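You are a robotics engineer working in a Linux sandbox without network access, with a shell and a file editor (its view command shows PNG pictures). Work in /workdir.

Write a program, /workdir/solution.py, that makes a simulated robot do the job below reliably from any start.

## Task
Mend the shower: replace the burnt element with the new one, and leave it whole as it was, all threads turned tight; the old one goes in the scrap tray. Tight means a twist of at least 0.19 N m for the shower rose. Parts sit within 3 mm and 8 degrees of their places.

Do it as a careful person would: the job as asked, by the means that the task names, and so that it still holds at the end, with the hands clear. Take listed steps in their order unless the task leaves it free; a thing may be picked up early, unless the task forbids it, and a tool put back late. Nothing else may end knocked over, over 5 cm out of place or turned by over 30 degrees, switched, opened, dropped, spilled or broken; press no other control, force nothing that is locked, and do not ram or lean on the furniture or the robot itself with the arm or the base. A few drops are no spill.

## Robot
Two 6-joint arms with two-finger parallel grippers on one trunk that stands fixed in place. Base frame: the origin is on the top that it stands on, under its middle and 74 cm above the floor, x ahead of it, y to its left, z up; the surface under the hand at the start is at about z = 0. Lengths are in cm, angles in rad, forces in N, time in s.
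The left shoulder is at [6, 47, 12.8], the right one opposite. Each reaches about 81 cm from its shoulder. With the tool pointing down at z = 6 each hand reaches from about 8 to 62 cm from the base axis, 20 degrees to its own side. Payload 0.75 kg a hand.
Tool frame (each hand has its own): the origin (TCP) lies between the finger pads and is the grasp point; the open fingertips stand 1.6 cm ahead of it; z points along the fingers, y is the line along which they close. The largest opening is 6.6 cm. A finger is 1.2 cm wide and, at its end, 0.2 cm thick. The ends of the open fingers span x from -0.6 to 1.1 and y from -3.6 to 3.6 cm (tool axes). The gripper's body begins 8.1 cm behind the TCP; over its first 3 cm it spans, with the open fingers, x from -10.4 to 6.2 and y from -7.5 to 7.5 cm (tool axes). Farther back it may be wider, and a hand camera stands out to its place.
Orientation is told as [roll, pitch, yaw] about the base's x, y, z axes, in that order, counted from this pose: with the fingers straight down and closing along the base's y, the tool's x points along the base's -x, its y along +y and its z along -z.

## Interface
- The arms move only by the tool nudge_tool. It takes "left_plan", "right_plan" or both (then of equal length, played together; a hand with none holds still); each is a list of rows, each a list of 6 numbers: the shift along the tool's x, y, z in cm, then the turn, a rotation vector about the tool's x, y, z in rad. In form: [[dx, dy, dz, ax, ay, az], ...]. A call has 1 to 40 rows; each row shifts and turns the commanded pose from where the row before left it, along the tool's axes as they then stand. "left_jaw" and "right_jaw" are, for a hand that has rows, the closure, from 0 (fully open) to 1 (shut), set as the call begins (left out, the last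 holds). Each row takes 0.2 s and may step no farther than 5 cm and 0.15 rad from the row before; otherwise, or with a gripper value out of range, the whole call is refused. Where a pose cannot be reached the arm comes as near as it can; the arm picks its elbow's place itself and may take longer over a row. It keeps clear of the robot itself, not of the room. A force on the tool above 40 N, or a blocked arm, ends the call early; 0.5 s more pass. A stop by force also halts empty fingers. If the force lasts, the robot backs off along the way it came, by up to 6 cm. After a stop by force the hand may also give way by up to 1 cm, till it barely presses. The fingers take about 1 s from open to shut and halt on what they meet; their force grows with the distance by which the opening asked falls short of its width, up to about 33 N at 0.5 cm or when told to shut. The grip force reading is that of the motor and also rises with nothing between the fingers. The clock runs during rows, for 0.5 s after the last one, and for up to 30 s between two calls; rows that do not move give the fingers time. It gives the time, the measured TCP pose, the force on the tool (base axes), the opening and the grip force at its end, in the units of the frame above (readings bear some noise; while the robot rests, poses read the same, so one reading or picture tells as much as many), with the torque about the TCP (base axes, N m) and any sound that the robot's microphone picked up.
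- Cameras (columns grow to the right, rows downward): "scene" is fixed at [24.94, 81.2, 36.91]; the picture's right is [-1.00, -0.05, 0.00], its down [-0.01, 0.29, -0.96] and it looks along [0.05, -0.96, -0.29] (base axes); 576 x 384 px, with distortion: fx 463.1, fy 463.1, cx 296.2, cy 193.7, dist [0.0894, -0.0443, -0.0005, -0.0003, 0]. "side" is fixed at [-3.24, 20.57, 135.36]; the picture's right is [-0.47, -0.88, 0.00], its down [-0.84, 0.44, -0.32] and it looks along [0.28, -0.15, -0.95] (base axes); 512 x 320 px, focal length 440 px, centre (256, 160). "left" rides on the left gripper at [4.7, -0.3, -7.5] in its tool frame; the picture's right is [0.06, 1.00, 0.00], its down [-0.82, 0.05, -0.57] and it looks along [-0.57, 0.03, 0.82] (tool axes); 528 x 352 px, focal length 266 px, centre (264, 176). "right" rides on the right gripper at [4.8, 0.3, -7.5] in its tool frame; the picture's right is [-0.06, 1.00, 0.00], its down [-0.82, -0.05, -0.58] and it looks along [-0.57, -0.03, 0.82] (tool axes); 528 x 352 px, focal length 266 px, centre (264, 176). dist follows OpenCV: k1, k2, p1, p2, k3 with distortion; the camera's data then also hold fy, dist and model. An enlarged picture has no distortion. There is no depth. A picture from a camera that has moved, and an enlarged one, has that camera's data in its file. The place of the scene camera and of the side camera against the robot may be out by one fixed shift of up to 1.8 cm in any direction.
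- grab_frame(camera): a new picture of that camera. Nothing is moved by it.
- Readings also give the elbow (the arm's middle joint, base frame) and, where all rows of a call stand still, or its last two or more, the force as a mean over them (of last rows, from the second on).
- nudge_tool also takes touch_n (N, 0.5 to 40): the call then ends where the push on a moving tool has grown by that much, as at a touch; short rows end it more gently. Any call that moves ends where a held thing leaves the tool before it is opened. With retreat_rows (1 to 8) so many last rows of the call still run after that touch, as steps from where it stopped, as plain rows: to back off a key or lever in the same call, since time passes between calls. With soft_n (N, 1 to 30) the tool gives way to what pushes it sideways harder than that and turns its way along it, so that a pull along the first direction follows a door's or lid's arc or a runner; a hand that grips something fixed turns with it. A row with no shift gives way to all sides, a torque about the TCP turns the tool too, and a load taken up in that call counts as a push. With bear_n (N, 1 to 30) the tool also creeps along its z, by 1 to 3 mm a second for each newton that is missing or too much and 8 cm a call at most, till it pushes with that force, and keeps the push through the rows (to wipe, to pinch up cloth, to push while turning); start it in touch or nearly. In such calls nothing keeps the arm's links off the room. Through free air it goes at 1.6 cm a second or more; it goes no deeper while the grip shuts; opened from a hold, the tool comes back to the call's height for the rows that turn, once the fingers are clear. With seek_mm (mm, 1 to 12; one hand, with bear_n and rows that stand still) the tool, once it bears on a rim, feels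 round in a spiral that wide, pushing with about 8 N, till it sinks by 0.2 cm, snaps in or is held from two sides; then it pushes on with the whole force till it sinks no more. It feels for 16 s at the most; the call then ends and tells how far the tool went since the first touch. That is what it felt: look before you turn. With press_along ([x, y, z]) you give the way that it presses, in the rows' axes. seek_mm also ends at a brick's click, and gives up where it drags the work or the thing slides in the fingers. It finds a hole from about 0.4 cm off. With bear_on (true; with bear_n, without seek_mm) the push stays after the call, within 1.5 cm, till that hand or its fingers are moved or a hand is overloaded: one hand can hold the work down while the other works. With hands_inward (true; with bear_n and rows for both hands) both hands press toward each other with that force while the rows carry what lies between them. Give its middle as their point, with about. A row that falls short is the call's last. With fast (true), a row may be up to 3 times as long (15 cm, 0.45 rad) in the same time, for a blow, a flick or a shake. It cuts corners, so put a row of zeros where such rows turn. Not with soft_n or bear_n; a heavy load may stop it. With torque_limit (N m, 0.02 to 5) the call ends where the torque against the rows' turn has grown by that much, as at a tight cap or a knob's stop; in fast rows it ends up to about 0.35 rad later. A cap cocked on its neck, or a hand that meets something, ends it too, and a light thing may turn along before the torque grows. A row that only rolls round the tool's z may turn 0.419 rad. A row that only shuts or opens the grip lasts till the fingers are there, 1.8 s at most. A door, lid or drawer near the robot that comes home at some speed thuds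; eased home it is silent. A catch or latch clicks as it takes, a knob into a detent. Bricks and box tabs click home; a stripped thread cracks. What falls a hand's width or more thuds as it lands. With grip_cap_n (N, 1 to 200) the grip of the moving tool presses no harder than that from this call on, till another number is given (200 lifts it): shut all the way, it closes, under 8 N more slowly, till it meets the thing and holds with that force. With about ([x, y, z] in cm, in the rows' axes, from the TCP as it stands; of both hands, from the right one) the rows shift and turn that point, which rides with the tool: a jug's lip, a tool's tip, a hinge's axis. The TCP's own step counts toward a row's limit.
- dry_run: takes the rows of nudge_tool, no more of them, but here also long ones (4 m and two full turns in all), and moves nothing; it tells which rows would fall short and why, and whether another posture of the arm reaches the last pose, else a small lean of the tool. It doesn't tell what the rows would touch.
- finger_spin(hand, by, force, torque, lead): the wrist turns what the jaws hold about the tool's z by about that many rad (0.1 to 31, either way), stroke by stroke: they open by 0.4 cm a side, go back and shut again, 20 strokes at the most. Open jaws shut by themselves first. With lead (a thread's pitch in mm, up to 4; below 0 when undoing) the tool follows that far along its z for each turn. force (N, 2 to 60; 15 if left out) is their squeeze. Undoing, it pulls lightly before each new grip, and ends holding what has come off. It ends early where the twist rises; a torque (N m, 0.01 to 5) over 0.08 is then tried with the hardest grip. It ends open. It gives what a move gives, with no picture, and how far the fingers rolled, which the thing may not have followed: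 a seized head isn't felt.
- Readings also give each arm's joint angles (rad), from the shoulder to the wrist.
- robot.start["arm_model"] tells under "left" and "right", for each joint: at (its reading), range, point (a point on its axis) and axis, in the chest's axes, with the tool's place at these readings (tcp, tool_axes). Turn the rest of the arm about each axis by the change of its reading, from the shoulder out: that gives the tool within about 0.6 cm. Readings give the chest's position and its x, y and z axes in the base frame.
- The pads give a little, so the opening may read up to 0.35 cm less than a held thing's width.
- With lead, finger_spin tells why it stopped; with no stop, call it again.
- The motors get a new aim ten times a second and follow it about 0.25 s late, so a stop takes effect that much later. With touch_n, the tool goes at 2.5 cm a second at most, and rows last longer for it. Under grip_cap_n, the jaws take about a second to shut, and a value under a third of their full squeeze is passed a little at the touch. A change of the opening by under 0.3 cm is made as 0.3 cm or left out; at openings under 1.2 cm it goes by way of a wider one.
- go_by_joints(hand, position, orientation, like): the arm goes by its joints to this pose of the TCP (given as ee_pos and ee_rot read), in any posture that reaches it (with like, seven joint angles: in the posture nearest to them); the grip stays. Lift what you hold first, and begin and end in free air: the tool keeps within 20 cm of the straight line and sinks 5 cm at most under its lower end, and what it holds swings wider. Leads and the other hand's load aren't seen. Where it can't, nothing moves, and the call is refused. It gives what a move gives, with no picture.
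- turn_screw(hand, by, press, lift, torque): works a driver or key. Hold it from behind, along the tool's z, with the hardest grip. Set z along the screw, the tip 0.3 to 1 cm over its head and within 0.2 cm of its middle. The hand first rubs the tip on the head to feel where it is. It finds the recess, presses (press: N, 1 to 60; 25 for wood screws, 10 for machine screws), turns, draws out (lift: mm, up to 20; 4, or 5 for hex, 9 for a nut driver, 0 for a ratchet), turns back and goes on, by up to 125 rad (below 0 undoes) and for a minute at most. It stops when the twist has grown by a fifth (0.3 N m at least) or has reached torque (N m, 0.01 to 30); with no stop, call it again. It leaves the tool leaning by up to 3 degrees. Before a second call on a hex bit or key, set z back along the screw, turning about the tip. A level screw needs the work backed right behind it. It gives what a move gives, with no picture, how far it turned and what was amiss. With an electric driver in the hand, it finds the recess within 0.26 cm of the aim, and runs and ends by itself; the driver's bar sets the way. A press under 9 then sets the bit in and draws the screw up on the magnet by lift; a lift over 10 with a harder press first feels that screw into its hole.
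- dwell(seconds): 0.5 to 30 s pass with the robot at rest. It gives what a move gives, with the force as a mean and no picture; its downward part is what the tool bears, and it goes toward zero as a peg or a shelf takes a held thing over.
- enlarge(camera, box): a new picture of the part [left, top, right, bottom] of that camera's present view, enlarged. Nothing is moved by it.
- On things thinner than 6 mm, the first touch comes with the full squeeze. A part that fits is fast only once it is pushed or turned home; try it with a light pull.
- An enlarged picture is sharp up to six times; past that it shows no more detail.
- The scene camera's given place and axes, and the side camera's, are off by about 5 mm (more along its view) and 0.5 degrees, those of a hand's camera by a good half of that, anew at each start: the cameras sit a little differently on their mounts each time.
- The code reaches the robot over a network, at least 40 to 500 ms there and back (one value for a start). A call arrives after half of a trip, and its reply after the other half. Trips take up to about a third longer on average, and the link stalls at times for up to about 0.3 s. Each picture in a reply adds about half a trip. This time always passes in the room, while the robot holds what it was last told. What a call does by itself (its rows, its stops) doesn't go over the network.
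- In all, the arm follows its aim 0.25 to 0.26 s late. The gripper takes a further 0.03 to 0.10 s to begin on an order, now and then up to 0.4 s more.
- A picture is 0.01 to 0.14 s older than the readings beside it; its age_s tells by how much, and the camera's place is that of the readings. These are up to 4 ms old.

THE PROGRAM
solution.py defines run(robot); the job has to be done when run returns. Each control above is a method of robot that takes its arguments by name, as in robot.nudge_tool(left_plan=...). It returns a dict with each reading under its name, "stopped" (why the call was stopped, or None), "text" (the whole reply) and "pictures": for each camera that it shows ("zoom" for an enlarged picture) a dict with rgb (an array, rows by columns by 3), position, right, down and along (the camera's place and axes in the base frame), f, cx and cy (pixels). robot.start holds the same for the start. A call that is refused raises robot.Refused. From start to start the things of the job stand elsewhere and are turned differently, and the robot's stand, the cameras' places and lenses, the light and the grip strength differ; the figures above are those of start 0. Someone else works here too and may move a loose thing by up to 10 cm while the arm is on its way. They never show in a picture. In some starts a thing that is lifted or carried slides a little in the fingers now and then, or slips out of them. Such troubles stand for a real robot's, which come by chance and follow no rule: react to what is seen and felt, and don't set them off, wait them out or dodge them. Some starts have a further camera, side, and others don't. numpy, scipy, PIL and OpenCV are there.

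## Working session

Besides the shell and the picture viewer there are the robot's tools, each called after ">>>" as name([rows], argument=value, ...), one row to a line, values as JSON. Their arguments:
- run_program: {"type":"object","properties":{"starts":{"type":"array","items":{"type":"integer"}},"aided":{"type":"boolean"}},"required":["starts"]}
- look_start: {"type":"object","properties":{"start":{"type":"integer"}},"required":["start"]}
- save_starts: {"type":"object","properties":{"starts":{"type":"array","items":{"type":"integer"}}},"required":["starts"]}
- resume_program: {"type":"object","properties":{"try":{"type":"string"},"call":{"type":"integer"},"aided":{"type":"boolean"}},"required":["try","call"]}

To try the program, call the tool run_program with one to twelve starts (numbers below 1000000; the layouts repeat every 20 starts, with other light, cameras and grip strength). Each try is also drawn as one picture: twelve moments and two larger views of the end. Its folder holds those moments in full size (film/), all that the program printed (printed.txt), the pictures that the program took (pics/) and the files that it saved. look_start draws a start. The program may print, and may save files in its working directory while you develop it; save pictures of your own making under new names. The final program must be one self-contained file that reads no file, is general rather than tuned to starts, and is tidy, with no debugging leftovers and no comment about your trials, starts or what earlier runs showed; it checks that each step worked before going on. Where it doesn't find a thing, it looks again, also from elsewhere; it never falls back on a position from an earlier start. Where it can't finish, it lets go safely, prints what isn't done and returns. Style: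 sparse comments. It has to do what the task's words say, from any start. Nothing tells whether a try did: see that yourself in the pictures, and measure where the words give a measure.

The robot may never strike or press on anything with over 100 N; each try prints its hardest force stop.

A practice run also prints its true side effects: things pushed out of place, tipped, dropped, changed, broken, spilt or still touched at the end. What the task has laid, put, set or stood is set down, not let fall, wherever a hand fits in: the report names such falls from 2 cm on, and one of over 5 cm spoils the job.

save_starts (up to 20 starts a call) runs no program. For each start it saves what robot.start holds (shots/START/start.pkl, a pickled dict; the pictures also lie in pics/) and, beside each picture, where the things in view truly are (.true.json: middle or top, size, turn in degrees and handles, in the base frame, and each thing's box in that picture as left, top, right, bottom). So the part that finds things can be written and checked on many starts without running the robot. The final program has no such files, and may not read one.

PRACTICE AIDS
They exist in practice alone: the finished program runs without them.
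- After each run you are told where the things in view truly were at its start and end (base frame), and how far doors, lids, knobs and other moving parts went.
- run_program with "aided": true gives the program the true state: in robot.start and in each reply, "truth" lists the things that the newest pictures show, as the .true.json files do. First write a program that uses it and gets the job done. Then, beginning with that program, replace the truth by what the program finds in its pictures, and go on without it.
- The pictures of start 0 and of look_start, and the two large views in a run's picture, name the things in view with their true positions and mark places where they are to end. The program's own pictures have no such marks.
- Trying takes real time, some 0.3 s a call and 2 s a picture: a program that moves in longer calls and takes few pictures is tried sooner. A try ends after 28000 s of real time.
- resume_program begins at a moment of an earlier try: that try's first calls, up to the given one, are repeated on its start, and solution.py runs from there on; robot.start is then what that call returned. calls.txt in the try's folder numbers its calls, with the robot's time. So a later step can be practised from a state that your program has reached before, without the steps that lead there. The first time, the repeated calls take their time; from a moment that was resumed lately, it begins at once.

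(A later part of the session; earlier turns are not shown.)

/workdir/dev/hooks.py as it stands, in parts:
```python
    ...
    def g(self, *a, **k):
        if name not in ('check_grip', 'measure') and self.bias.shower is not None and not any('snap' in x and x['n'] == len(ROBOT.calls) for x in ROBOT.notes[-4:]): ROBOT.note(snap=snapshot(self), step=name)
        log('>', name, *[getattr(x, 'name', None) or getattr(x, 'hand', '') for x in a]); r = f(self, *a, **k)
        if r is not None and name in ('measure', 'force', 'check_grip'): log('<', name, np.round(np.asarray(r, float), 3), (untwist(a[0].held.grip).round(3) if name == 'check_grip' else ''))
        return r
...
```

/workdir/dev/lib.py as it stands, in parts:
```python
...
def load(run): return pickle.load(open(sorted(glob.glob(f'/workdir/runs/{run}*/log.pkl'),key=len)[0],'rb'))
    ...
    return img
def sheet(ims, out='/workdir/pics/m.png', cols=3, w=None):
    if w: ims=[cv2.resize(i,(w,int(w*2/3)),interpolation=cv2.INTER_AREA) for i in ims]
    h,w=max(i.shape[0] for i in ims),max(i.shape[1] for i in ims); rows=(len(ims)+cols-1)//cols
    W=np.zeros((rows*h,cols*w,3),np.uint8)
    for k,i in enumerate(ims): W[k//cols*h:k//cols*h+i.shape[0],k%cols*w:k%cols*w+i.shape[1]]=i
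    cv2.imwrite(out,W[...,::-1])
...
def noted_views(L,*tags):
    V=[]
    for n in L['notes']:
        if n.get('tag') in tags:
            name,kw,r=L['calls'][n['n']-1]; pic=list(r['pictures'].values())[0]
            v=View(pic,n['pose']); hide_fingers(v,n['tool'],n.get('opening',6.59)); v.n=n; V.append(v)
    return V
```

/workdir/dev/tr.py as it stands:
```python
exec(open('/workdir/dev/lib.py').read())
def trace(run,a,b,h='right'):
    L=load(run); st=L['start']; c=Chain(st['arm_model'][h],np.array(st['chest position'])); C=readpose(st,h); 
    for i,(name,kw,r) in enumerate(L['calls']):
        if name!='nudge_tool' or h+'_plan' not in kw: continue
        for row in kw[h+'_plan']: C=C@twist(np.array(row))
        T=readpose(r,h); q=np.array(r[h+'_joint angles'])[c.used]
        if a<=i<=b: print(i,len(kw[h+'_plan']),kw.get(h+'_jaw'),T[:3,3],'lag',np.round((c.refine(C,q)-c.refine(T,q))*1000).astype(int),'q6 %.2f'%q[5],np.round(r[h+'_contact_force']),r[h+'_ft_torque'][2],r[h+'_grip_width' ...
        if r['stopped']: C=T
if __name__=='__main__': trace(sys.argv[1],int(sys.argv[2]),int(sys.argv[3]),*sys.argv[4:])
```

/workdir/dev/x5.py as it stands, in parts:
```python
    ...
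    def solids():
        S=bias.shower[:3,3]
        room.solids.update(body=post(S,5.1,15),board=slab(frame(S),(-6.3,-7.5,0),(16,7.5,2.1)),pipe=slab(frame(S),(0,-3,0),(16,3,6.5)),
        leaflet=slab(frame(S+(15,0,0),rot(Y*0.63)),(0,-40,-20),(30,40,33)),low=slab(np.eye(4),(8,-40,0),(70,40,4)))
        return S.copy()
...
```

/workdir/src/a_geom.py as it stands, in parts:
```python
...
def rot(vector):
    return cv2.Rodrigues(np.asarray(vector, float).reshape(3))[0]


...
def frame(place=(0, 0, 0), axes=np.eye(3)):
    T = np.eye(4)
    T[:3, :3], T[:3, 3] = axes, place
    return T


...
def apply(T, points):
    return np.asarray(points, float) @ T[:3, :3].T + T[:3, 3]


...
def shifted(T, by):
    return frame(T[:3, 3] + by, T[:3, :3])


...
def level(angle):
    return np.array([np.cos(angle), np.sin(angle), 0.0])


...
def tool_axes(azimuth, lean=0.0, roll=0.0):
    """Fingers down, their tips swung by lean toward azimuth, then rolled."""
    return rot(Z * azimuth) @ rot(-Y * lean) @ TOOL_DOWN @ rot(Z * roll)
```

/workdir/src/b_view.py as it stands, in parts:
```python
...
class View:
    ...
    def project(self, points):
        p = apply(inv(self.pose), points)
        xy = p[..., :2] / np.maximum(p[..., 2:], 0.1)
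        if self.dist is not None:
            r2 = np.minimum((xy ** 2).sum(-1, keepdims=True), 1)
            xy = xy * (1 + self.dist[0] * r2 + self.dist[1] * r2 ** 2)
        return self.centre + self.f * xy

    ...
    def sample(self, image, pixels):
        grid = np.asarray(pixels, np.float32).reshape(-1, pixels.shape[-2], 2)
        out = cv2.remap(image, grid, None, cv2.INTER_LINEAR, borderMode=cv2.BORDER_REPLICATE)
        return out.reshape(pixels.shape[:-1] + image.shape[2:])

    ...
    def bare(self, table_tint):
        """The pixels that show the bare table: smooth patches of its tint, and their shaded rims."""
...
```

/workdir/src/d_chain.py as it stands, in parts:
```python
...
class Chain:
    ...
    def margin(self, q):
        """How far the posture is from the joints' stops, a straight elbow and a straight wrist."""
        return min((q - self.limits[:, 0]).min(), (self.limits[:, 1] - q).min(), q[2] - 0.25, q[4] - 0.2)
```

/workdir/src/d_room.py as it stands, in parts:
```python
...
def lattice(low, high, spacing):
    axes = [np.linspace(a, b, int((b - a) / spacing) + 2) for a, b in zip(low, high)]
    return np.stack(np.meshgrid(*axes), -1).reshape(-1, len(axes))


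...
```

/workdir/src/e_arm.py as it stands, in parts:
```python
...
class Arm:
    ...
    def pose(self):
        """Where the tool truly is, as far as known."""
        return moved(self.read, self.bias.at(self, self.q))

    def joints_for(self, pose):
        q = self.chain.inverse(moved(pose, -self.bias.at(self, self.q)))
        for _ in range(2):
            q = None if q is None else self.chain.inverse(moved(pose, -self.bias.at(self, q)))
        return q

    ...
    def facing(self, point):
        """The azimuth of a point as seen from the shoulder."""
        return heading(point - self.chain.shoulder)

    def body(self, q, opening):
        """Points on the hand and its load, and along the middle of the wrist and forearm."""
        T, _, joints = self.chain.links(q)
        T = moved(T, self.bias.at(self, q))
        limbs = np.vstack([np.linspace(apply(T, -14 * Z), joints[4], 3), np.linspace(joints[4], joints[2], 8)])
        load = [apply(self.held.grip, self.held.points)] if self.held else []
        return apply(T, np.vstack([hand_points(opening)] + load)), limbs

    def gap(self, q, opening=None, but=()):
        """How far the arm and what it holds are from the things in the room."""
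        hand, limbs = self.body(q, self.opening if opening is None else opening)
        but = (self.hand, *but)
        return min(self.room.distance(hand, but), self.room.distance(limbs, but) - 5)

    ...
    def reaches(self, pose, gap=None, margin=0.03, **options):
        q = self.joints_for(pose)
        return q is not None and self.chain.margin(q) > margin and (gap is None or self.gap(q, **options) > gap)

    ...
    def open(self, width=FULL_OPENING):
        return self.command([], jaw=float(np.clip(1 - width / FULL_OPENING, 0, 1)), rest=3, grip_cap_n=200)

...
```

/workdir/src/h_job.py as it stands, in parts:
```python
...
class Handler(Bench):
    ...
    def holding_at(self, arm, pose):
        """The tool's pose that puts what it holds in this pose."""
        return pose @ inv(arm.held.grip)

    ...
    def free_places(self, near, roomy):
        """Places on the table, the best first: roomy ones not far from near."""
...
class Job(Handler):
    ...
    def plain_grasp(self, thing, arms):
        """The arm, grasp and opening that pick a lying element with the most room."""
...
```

```bash
cd /workdir; python dev/tr.py 027_start3 47 100 | cut -c1-140; echo; python dev/tr.py 027_start6 408 452 | cut -c1-140
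```

```text
48 22 None [36.77 -5.86 14.76] lag [  3 -22  -3  -4   1   6] q6 2.70 [-2. -2. -6.] 0.03 6.6  
49 3 None [36.92 -5.88 15.14] lag [-2  9 -8 -4  7  1] q6 2.69 [-15. -19.  -7.] -0.1 6.6  
50 3 None [36.97 -5.81 14.66] lag [ 0  8  0 -4  1  1] q6 2.69 [-15. -20.  -7.] -0.02 6.6  
51 3 None [36.93 -5.91 14.41] lag [ 1  7  4 -3 -3  1] q6 2.69 [5. 7. 6.] 0.01 6.6  
52 3 None [37.12 -5.68 14.78] lag [ 2  4  7  1 -7  1] q6 2.69 [-14. -21.  -7.] -0.02 6.6  
53 6 1.0 [36.96 -5.55 14.79] lag [ 0  3  9 -5 -9  4] q6 2.69 [ -9. -11.   1.] -0.01 5.35  
54 40 None [37.27 -5.68 14.83] lag [ 4  6  5  2 -1 -9] q6 -2.69 [-5. -6.  0.] -0.08 5.33  
55 1 None [37.27 -5.67 14.83] lag [ 3  5  7  3 -2 -6] q6 -2.69 [-1. -2.  0.] -0.07 5.33  
56 8 None [37.28 -5.66 14.82] lag [  4 -32 -15   3   4  -5] q6 -2.69 [ -3.  -6. -18.] -0.07 5.33  
57 3 None [37.27 -5.66 14.83] lag [ 0 -6  1  2 -1  2] q6 -2.69 [-6. -7. -6.] -0.01 5.33  
58 3 0.0 [37.27 -5.67 14.82] lag [ 0 -6 -1  2  0  3] q6 -2.69 [4. 6. 4.] 0.03 6.6  
59 40 None [37.24 -5.64 14.87] lag [ 0 -6  1 -2 -1 10] q6 2.70 [-0. -1. -2.] 0.03 6.6  
60 1 None [37.25 -5.64 14.88] lag [ 0 -6  1 -1 -1  5] q6 2.70 [-1. -2. -1.] 0.04 6.6  
61 3 None [36.91 -6.   14.85] lag [  5  -6  13  -1 -11   7] q6 2.70 [ -6. -11.  -5.] 0.03 6.6  
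62 3 None [36.92 -5.8  14.5 ] lag [ 5 -4  3 -2 -2  6] q6 2.70 [10. 12.  6.] 0.05 6.6  
63 3 None [36.89 -5.8  14.49] lag [ 4 -4 -8 -4  3  4] q6 2.70 [-2. -3. -3.] 0.01 6.6  
64 3 None [36.89 -5.78 14.65] lag [ 1 -5 -8 -5  3  1] q6 2.70 [3. 3. 1.] -0.01 6.6  
65 6 1.0 [36.92 -5.78 14.66] lag [ 1 -5 -8 -4  3  1] q6 2.70 [0. 0. 0.] 0.01 5.33  
66 40 None [36.97 -5.82 14.79] lag [ 0 -6 -1  0 -3 -9] q6 -2.69 [-11. -14.  -5.] -0.09 5.33  
67 1 None [36.97 -5.82 14.79] lag [ 0 -6 -1  0 -3 -9] q6 -2.69 [-11. -14.  -5.] -0.06 5.33  
68 6 None [36.97 -5.82 14.79] lag [  0 -33 -13   3   1  -2] q6 -2.70 [3. 4. 2.] 0.02 5.33  stopped in row 6 (right hand): the force on the t
69 2 None [36.97 -5.82 14.79] lag [  0 -15  -7   0   0   0] q6 -2.70 [ -6. -11. -12.] 0.09 5.33  
70 3 0.0 [36.97 -5.83 14.78] lag [  0 -15  -8   0   1   0] q6 -2.70 [3. 6. 2.] -0.02 6.6  
71 40 None [37.   -5.69 15.3 ] lag [  0 -12   5  -2  -5   8] q6 2.69 [7. 9. 3.] 0.06 6.6  
72 1 None [37.   -5.69 15.31] lag [  0 -12   6  -2  -5   4] q6 2.70 [6. 8. 3.] 0.07 6.6  
73 3 None [36.95 -5.72 14.94] lag [ -1 -12   9  -2  -5   0] q6 2.70 [11. 16.  6.] -0.03 6.6  
74 6 1.0 [36.94 -5.75 14.79] lag [ -1 -10   1  -2   2   1] q6 2.69 [6. 8. 0.] -0.06 5.33  
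75 40 None [37.03 -5.83 14.94] lag [ -1  -6  -1   3   4 -13] q6 -2.69 [ -9. -11.  -7.] -0.05 5.33  
76 1 None [37.03 -5.83 14.94] lag [-1 -6 -1  3  3 -8] q6 -2.69 [ -7. -11.  -5.] -0.08 5.33  
77 7 None [37.01 -5.85 15.09] lag [  1 -42 -10   1  -2  -1] q6 -2.70 [ 8. 10.  8.] 0.01 5.33  stopped in row 7 (right hand): the force on th
78 8 None [37.02 -5.84 15.08] lag [  0 -40 -19   4   3   0] q6 -2.70 [ -4.  -6. -20.] 0.03 5.33  
79 3 None [37.02 -5.83 15.1 ] lag [  0 -20   2   0  -9   1] q6 -2.70 [-20. -25. -21.] -0.02 5.33  
80 3 0.0 [37.02 -5.85 15.09] lag [  0 -19   1   0  -8   1] q6 -2.70 [2. 4. 2.] -0.03 6.6  
81 40 None [37.11 -5.77 15.04] lag [  0 -16  -6   0   4   2] q6 2.70 [ 6.  8. -1.] 0.03 6.6  
82 1 None [37.1  -5.77 15.06] lag [  0 -16  -6   0   4  -3] q6 2.71 [10. 10.  0.] 0.04 6.6  
83 3 None [36.99 -5.71 15.08] lag [  1 -15  -1  -1   9   1] q6 2.71 [14. 16.  4.] 0.02 6.6  
84 6 1.0 [36.95 -5.71 15.07] lag [  1 -14  -3  -1  10   0] q6 2.71 [14. 19.  4.] 0.01 5.38  
85 40 None [36.9  -5.83 15.29] lag [ 1 -9 -4 -1  6 -7] q6 -2.70 [12. 16.  5.] -0.07 5.35  
86 1 None [36.9  -5.84 15.28] lag [ 2 -9 -5 -1  6 -6] q6 -2.70 [ 9. 14.  4.] -0.03 5.35  
87 7 None [36.92 -5.76 16.16] lag [  2 -31  -9   1   2  -6] q6 -2.70 [ 6.  6. -5.] 0.03 5.35  
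88 4 None [36.96 -5.54 17.03] lag [  0 -34  -1   4  -2  -8] q6 -2.70 [ 4.  6. -5.] 0.01 5.35  
89 5 None [36.89 -5.69 18.48] lag [ -5  13  -9   5   8 -10] q6 -2.70 [-17. -21. -10.] -0.07 5.35  
90 22 None [36.98 -5.7  18.16] lag [-1  6 -9  0  7  0] q6 -0.01 [-14. -19. -10.] 0.05 5.35  
92 4 None [36.98 -5.72 18.84] lag [ -1 -27 -17  -1   7  -7] q6 0.01 [ 1.  2. -7.] 0.06 5.35  
93 4 None [37.08 -5.62 20.16] lag [  3 -34   0  -5  -2  -7] q6 0.00 [-0. -0. -9.] -0.05 5.35  
94 3 None [37.03 -5.65 21.2 ] lag [  2 -31  -2  -3   0   1] q6 0.00 [12. 15.  4.] 0.04 5.35  
95 3 None [36.89 -5.6  22.4 ] lag [  0 -30  -5  -3   1  -2] q6 0.01 [12. 14.  2.] 0.02 5.35  
96 3 None [36.98 -5.76 23.27] lag [ -2 -23 -19  -3   9  -3] q6 0.01 [-1. -0. -9.] 0.02 5.35  
97 15 None [ 35.7  -25.4   10.89] lag [ -5  21   1 -11  -1  -2] q6 -0.31 [0. 2. 6.] 0.0 5.35  
99 3 None [ 35.76 -25.6   10.07] lag [ -2  20   1 -12  -2   0] q6 -0.32 [1. 2. 5.] -0.03 5.35  
100 3 None [ 35.71 -25.74   9.28] lag [ 2 22 -2 -6 -1  0] q6 -0.31 [2. 0. 6.] 0.01 5.35  

408 3 None [ 36.51 -15.08  15.81] lag [ 2  2 -7  3  4 -9] q6 -2.71 [-4. -4. -0.] 0.0 5.3  
409 3 None [ 36.43 -15.13  15.39] lag [  1   2   4   0   1 -11] q6 -2.71 [5. 3. 5.] 0.05 5.3  
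410 3 None [ 36.39 -15.16  15.1 ] lag [  1   1   8  -4  -5 -13] q6 -2.71 [4. 5. 9.] 0.01 5.3  
411 4 None [ 36.39 -15.19  14.97] lag [ -2  15  10   0  -2 -13] q6 -2.71 [ 3.  4. 15.] 0.04 5.3  
412 40 None [ 36.58 -15.26  14.73] lag [  3  10  10  -4   2 -10] q6 1.06 [ 0. -4.  8.] 0.02 5.3  
413 18 None [ 36.32 -15.37  14.7 ] lag [ 1 11  7 -3 -7 -6] q6 2.70 [ 2.  1. 13.] 0.11 5.3  
414 2 None [ 36.32 -15.37  14.7 ] lag [ -1  -8  -1  -1   4 -14] q6 2.70 [4. 5. 1.] 0.01 5.3  
415 3 0.0 [ 36.3  -15.35  14.71] lag [ -1  -7  -2  -3   6 -13] q6 2.70 [4. 5. 3.] -0.01 6.6  
416 40 None [ 36.33 -15.43  14.76] lag [  0  -8   1   1   0 -20] q6 -2.69 [-3. -3. -2.] -0.01 6.6  
417 1 None [ 36.33 -15.43  14.76] lag [  1  -7   1  -1   1 -12] q6 -2.70 [1. 2. 1.] -0.02 6.6  
418 3 None [ 36.47 -15.13  14.59] lag [  3 -30   6  -2   0  -9] q6 -2.70 [16. 15.  4.] 0.06 6.6  
419 3 None [ 36.43 -15.19  14.78] lag [  3 -33   6  -2  -2  -8] q6 -2.70 [10.  8. -2.] 0.05 6.6  
420 3 None [ 36.41 -15.16  14.94] lag [  1 -32   2   2  -4 -10] q6 -2.70 [10.  7. -2.] 0.05 6.6  
421 6 1.0 [ 36.44 -15.2   14.96] lag [  1 -31   2   5  -3 -12] q6 -2.70 [10.  9.  0.] 0.01 5.36  
422 40 None [ 36.31 -15.22  14.86] lag [  0 -30  -4   3  -1   3] q6 1.05 [ 3.  2. -2.] 0.07 5.36  
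423 18 None [ 36.4  -15.16  14.82] lag [  1 -30  -5   2   5   4] q6 2.69 [ 1.  1. -7.] 0.1 5.36  
424 2 None [ 36.4  -15.16  14.82] lag [  0 -18  -1   0   2 -10] q6 2.69 [ 5.  5. -0.] 0.0 5.36  
425 3 0.0 [ 36.4  -15.16  14.83] lag [  0 -18   0   0   1 -10] q6 2.69 [ 4.  4. -2.] 0.0 6.54  
426 40 None [ 36.38 -15.23  14.94] lag [  1 -16   0   2  -2 -10] q6 -2.70 [-1. -1. -3.] 0.01 6.54  
427 1 None [ 36.38 -15.22  14.95] lag [  1 -16   0   2  -2  -8] q6 -2.71 [ 1.  2. -1.] 0.0 6.54  
428 3 None [ 36.42 -15.06  15.03] lag [ -1   5 -10   0   3 -10] q6 -2.71 [-14. -12.  -6.] -0.03 6.54  
429 3 None [ 36.53 -15.23  14.92] lag [  0   9 -10  -2   5  -8] q6 -2.71 [-12. -13.  -4.] -0.06 6.54  
430 3 None [ 36.45 -15.03  14.81] lag [ 1  9 -6  2  3 -8] q6 -2.70 [-6. -6.  0.] 0.02 6.54  
431 3 None [ 36.5  -15.17  14.69] lag [ 1  7  4 -7  4 -8] q6 -2.71 [2. 3. 7.] -0.06 6.54  
432 6 1.0 [ 36.52 -15.18  14.66] lag [ 0  7  4 -4  4 -3] q6 -2.71 [-4. -5.  1.] 0.01 5.39  
433 40 None [ 36.26 -15.18  14.54] lag [ -1   6   1 -12  -2   1] q6 1.05 [-6. -6.  0.] 0.08 5.39  
434 18 None [ 36.41 -15.09  14.45] lag [-2  2  3 -7  5 -5] q6 2.70 [0. 1. 3.] 0.05 5.39  
435 2 None [ 36.41 -15.09  14.45] lag [ 1 -5 -4  0  3 -9] q6 2.70 [-3. -5. -3.] 0.04 5.39  
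436 3 0.0 [ 36.42 -15.08  14.46] lag [ 1 -6 -3  0  2 -9] q6 2.70 [-3. -3. -3.] 0.01 6.6  
437 40 None [ 36.37 -15.08  14.48] lag [ 0 -6 -3 -1  1 -9] q6 -2.71 [-5. -6. -4.] -0.05 6.6  
438 1 None [ 36.38 -15.07  14.49] lag [ 1 -6 -3 -2  0 -5] q6 -2.71 [-4. -4. -3.] -0.04 6.6  
439 3 None [ 36.54 -15.05  14.51] lag [  1 -26   9  -6  -4  -3] q6 -2.71 [13. 13.  3.] 0.0 6.6  
440 3 None [ 36.48 -15.23  14.34] lag [  3 -27   2  -4   3  -1] q6 -2.71 [16. 16.  3.] 0.03 6.6  
441 3 None [ 36.36 -15.21  14.53] lag [  3 -26  -7   0   1  -1] q6 -2.71 [-3. -2. -8.] 0.01 6.6  
442 3 None [ 36.49 -15.17  14.65] lag [  2 -26  -6  -1  -5  -5] q6 -2.71 [-3. -4. -8.] 0.0 6.6  
443 6 1.0 [ 36.52 -15.18  14.69] lag [  2 -25  -6   0  -5  -5] q6 -2.71 [-1. -1. -3.] 0.0 5.33  
444 40 None [ 36.3  -15.18  14.58] lag [  0 -24 -10  -3  -7  25] q6 1.03 [ 4.  2. -0.] 0.37 5.33  
445 18 None [ 36.46 -15.29  14.6 ] lag [   1  -24  -10    4   -5 1416] q6 1.28 [2. 3. 3.] -0.4 5.33  stopped in row 5 (right hand): the torq
446 4 None [ 36.46 -15.29  14.6 ] lag [ 0  0  0  0  0 30] q6 1.28 [2. 3. 2.] 0.02 5.33  
447 4 None [ 36.45 -15.29  14.6 ] lag [ 0  0  0  0 -1 54] q6 1.29 [6. 4. 4.] 0.41 5.33  
448 4 None [ 36.45 -15.29  14.6 ] lag [ 0  1 -1  0  1 71] q6 1.30 [5. 4. 5.] 0.61 5.33  
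449 3 0.0 [ 36.41 -15.25  14.61] lag [ 0  1 -2 -3  2 34] q6 1.34 [-2. -3. -3.] 0.05 6.6  
450 4 None [ 36.47 -15.2   16.05] lag [  0 -24 -10  -3   4  28] q6 1.35 [ -1.  -2. -10.] 0.03 6.6  
451 3 None [ 36.47 -15.22  16.96] lag [  1 -24 -12  -3   7  27] q6 1.34 [ -1.  -2. -11.] -0.01 6.6  
452 3 None [ 36.37 -15.3   18.01] lag [  3 -18 -22  -3  16  27] q6 1.34 [ -2.  -1. -10.] -0.01 6.6  
```

```bash
cd /workdir; cat >> dev/lib.py <<'E'
def offline(run,n):
    """The Job as it was at snapshot n, with no robot behind it."""
    G=globals(); exec(open('/workdir/dev/logwrap.py').read()+open('/workdir/dev/hooks.py').read(),G)
    class R: start=None; Refused=Exception
    G['ROBOT']=r=G['Logged'](R()); return G['restored'](r,run,n)
E
python - <<'E'
exec(open('/workdir/dev/lib.py').read())
J=offline('027_start3',211); a=J.right; new=J.new
seats = [J.shower @ new.seat @ frame(axes=rot(Z * turn)) for turn in (0, np.pi)]
seat = max(seats, key=lambda seat: J.holding_at(a, seat)[:3, 2] @ level(a.facing(seat[:3, 3])))
for h in (3.5,1.8,0):
    q=a.joints_for(J.holding_at(a,shifted(seat,h*Z))); print(q,a.chain.margin(q),a.gap(q))
print(a.q,a.chain.margin(a.q),a.gap(a.q)); print(a.chain.limits.T)
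hand,limbs=a.body(a.q,1.8)
print({k:(round(s(hand).min(),1),round(s(limbs).min()-5,1)) for k,s in J.room.solids.items()})
J=offline('027_start5',187); print(J.new.pose); arm,g,o=J.plain_grasp(J.new,(J.right,J.left)); print(arm.hand,o,g(J.new.pose))
print([(p[:2].round(),round(r,1)) for p,r in J.free_places(J.new.pose[:3,3],9)[:300] if r>5])
E
```

```text
[ 1.243  0.371  1.61  -1.079  1.123  1.768] 0.8508709903704875 2.709707100179731
[ 1.243  0.394  1.635 -1.102  1.102  1.817] 0.8273697631337649 1.0096498993154999
[ 1.243  0.422  1.657 -1.128  1.081  1.869] 0.7999621739127528 -0.7904189094107501
[ 1.39   0.302  1.87  -0.555  0.536 -2.205] 0.3360261575289371 2.197659486938036
[[-3.054 -1.815  0.035 -3.054 -1.833 -3.054]
 [ 3.054  1.222  3.107  3.054  2.199  3.054]]
{'table': (np.float64(4.2), np.float64(12.6)), 'trunk': (np.float64(2.5), np.float64(5.0)), 'left base': (np.float64(32.4), np.float64(37.8)), 'right base': (np.float64(23.3), np.float64(25.1)), 'rose': (np.float64(17.3), np.float64(21.6)), 'cup': (np.float64(8.2), np.float64(12.8)), 'burnt element': (np.float64(27.0), np.float64(37.0)), 'scrap tray': (np.float64(20.1), np.float64(30.4)), 'board': (np.float64(8.4), np.float64(17.6)), 'pipe': (np.float64(15.3), np.float64(20.2)), 'body': (np.float64(9.9), np.float64(14.6)), 'behind': (np.float64(26.1), np.float64(35.7)), 'unseen': (np.float64(2.2), np.float64(12.0)), 'left': (np.float64(19.1), np.float64(21.3))}Traceback (most recent call last):
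  File "<stdin>", line 10, in <module>
  File "<string>", line 69, in offline
  File "<string>", line 81, in restored
  File "<src>", line 1045, in __init__
  File "<src>", line 1045, in <genexpr>
  File "<src>", line 764, in __init__
  File "<string>", line 67, in take
  File "<string>", line 67, in take
  File "<string>", line 67, in take
  [Previous line repeated 991 more times]
RecursionError: maximum recursion depth exceeded
```

```bash
cd /workdir; sed -i "s|    G=globals(); exec(open|    G=globals()\n    if 'restored' not in G: exec(open|" dev/lib.py
python - <<'E'
exec(open('/workdir/dev/lib.py').read())
J=offline('027_start5',187); print(J.new.pose); arm,g,o=J.plain_grasp(J.new,(J.right,J.left)); print(arm.hand,o,g(J.new.pose))
fp=J.free_places(J.new.pose[:3,3],9)
print([(tuple(p[:2].round().astype(int).tolist()),round(float(r),1)) for p,r in fp[:300] if r>5][:40])
im=np.repeat(J.table.bare[...,None]*np.uint8(200),3,2)
for a,c in ((J.left,(255,0,0)),(J.right,(0,0,255))):
  for p in lattice((10,-46),(56,30),2):
    P=np.r_[p,1.]
    if a.reaches(frame(P,tool_axes(a.facing(P))),margin=0.3): 
        i,j=((p-J.table.CORNER)/.4).astype(int); im[i+(a is J.left),j]=c
cv2.imwrite('pics/m.png',cv2.resize(im[::-1,::-1,::-1],None,fx=4,fy=4,interpolation=0))
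E
```

```text
[[ 0.047  0.944  0.326 36.935]
 [-0.026 -0.325  0.945  2.336]
 [ 0.999 -0.053  0.009  1.008]
 [ 0.     0.     0.     1.   ]]
right 3.4 [[-0.3   -0.945  0.127 37.614]
 [-0.871  0.326  0.368  4.305]
 [-0.389 -0.    -0.921  2.018]
 [ 0.     0.     0.     1.   ]]
[((14, 6), 8.5), ((14, 5), 8.4), ((14, 3), 8.3), ((14, 1), 8.3), ((14, 8), 8.1), ((14, -1), 7.6), ((40, 24), 6.9), ((12, 6), 7.5), ((16, 3), 6.6), ((16, 1), 6.6), ((16, 5), 6.6), ((42, 24), 6.8), ((16, -1), 6.6), ((16, 6), 6.6), ((39, 24), 6.6), ((44, 24), 6.8), ((46, 24), 6.8), ((12, 5), 7.0), ((14, -3), 6.7), ((16, 8), 6.4), ((12, 8), 7.0), ((48, 24), 6.8), ((14, 10), 6.7), ((50, 24), 6.8), ((16, -3), 6.1), ((39, 22), 5.6), ((12, 3), 6.5), ((14, -5), 6.3), ((12, 1), 6.4), ((16, 10), 5.7), ((12, -1), 6.2), ((14, -7), 6.0), ((14, -9), 6.0), ((16, 12), 5.5), ((14, -11), 6.0), ((16, 14), 5.5), ((14, 12), 5.7), ((14, -13), 6.1), ((14, -15), 6.3), ((14, -17), 6.4)]
```

View /workdir/pics/m.png

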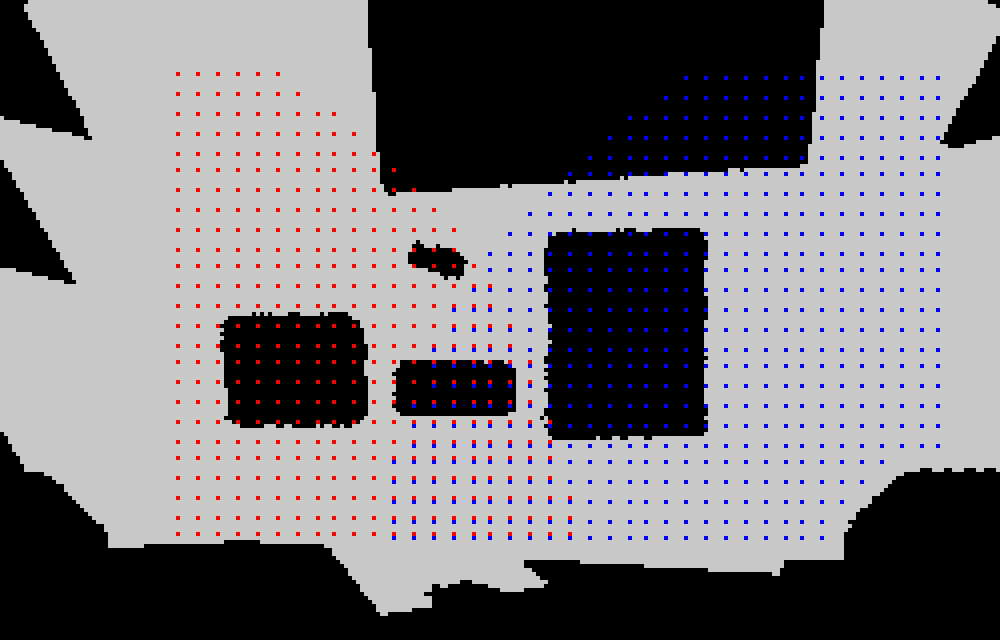

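```bash
cd /workdir; python - <<'E'
exec(open('/workdir/dev/lib.py').read())
import glob
for d in sorted(glob.glob('runs/027*'))+['runs/025_start0']:
    L=load(d[5:]); o=[]
    print(d[5:],set(k for c in L['calls'] if c[0] in('grab_frame','enlarge') for k in c[2]) if d.endswith('t0') else '',end=' ')
    for v in noted_views(L,'spot','check_grip'):
        for fn,name,pose,sup,px in v.n.get('fits',[]):
            if 'element' in name and sup>.5:
                P=lattice((-.3,-1.1,.15),(.3,1.1,.45),.3); g=np.exp(np.median(v.sample(v.log,v.project(apply(pose,P))).mean(-1)))-15
                P=lattice((-.3,-.3,1.2),(.3,.3,3.5),.3); c=np.exp(np.median(v.sample(v.log,v.project(apply(pose,P))).mean(-1)))-15
                o.append((name[0]+fn[0],int(g),int(c),int(np.median(v.rgb))))
    print([x for x in o if x[0]!='nc']+[x for x in o if x[0]=='nc'][:2])
E
```

```text
027_start1  [('bc', 18, 4, 115), ('ns', 180, 137, 105), ('ns', 176, 113, 95), ('nc', 186, 91, 87), ('nc', 104, 62, 107)]
027_start10  [('bc', 20, 5, 82), ('ns', 180, 108, 108), ('ns', 135, 64, 113), ('ns', 181, 100, 122), ('ns', 144, 82, 113), ('nc', 145, 45, 110), ('nc', 118, 41, 119)]
027_start2  [('bc', 22, 4, 113), ('ns', 185, 102, 126), ('ns', 133, 76, 114), ('ns', 196, 116, 132), ('ns', 174, 104, 135), ('nc', 193, 92, 140), ('nc', 121, 59, 130)]
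027_start3  [('bc', 13, 2, 94), ('ns', 170, 111, 103), ('ns', 156, 78, 107), ('nc', 164, 74, 117)]
027_start5  [('bc', 13, 3, 85), ('ns', 152, 69, 91)]
027_start6  [('bc', 14, 2, 66), ('ns', 171, 115, 112), ('ns', 132, 57, 97), ('ns', 157, 105, 111), ('ns', 178, 85, 124), ('nc', 168, 63, 117), ('nc', 98, 47, 89)]
027_start7  [('bc', 11, 2, 58), ('ns', 139, 104, 88), ('ns', 151, 89, 93), ('nc', 154, 70, 92), ('nc', 80, 46, 96)]
027_start8  [('bc', 14, 2, 93), ('ns', 169, 94, 99), ('ns', 126, 76, 90), ('ns', 173, 89, 100), ('ns', 162, 78, 105), ('nc', 168, 55, 102), ('nc', 106, 42, 85)]
025_start0 {'2.06 times; it has an f, cx and cy of its own', '1.64 times; it has an f, cx and cy of its own', '2.23 times; it has an f, cx and cy of its own', '1.65 times; it has an f, cx and cy of its own', '1.80 times; it has an f, cx and cy of its own', '1.44 times; it has an f, cx and cy of its own', '1.81 times; it has an f, cx and cy of its own', '2.21 times; it has an f, cx and cy of its own', 'taken', '1.84 times; it has an f, cx and cy of its own', '1.55 times; it has an f, cx and cy of its own', 'pictures', '1.33 times; it has an f, cx and cy of its own', '1.87 times; it has an f, cx and cy of its own', 'truth', '1.73 times; it has an f, cx and cy of its own', '2.22 times; it has an f, cx and cy of its own', '1.76 times; it has an f, cx and cy of its own', '1.53 times; it has an f, cx and cy of its own', '1.83 times; it has an f, cx and cy of its own', '1.61 times; it has an f, cx and cy of its own', '1.30 times; it has an f, cx and cy of its own', '1.34 times; it has an f, cx and cy of its own', '1.86 times; it has an f, cx and cy of its own', '2.27 times; it has an f, cx and cy of its own', 'stopped', '1.37 times; it has an f, cx and cy of its own', '1.71 times; it has an f, cx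 and cy of its own', '1.66 times; it has an f, cx and cy of its own', '1.32 times; it has an f, cx and cy of its own'} [('ns', 176, 97, 103), ('ns', 170, 95, 95), ('ns', 153, 108, 114), ('ns', 183, 107, 139), ('nc', 165, 73, 124), ('nc', 84, 39, 88)]
```

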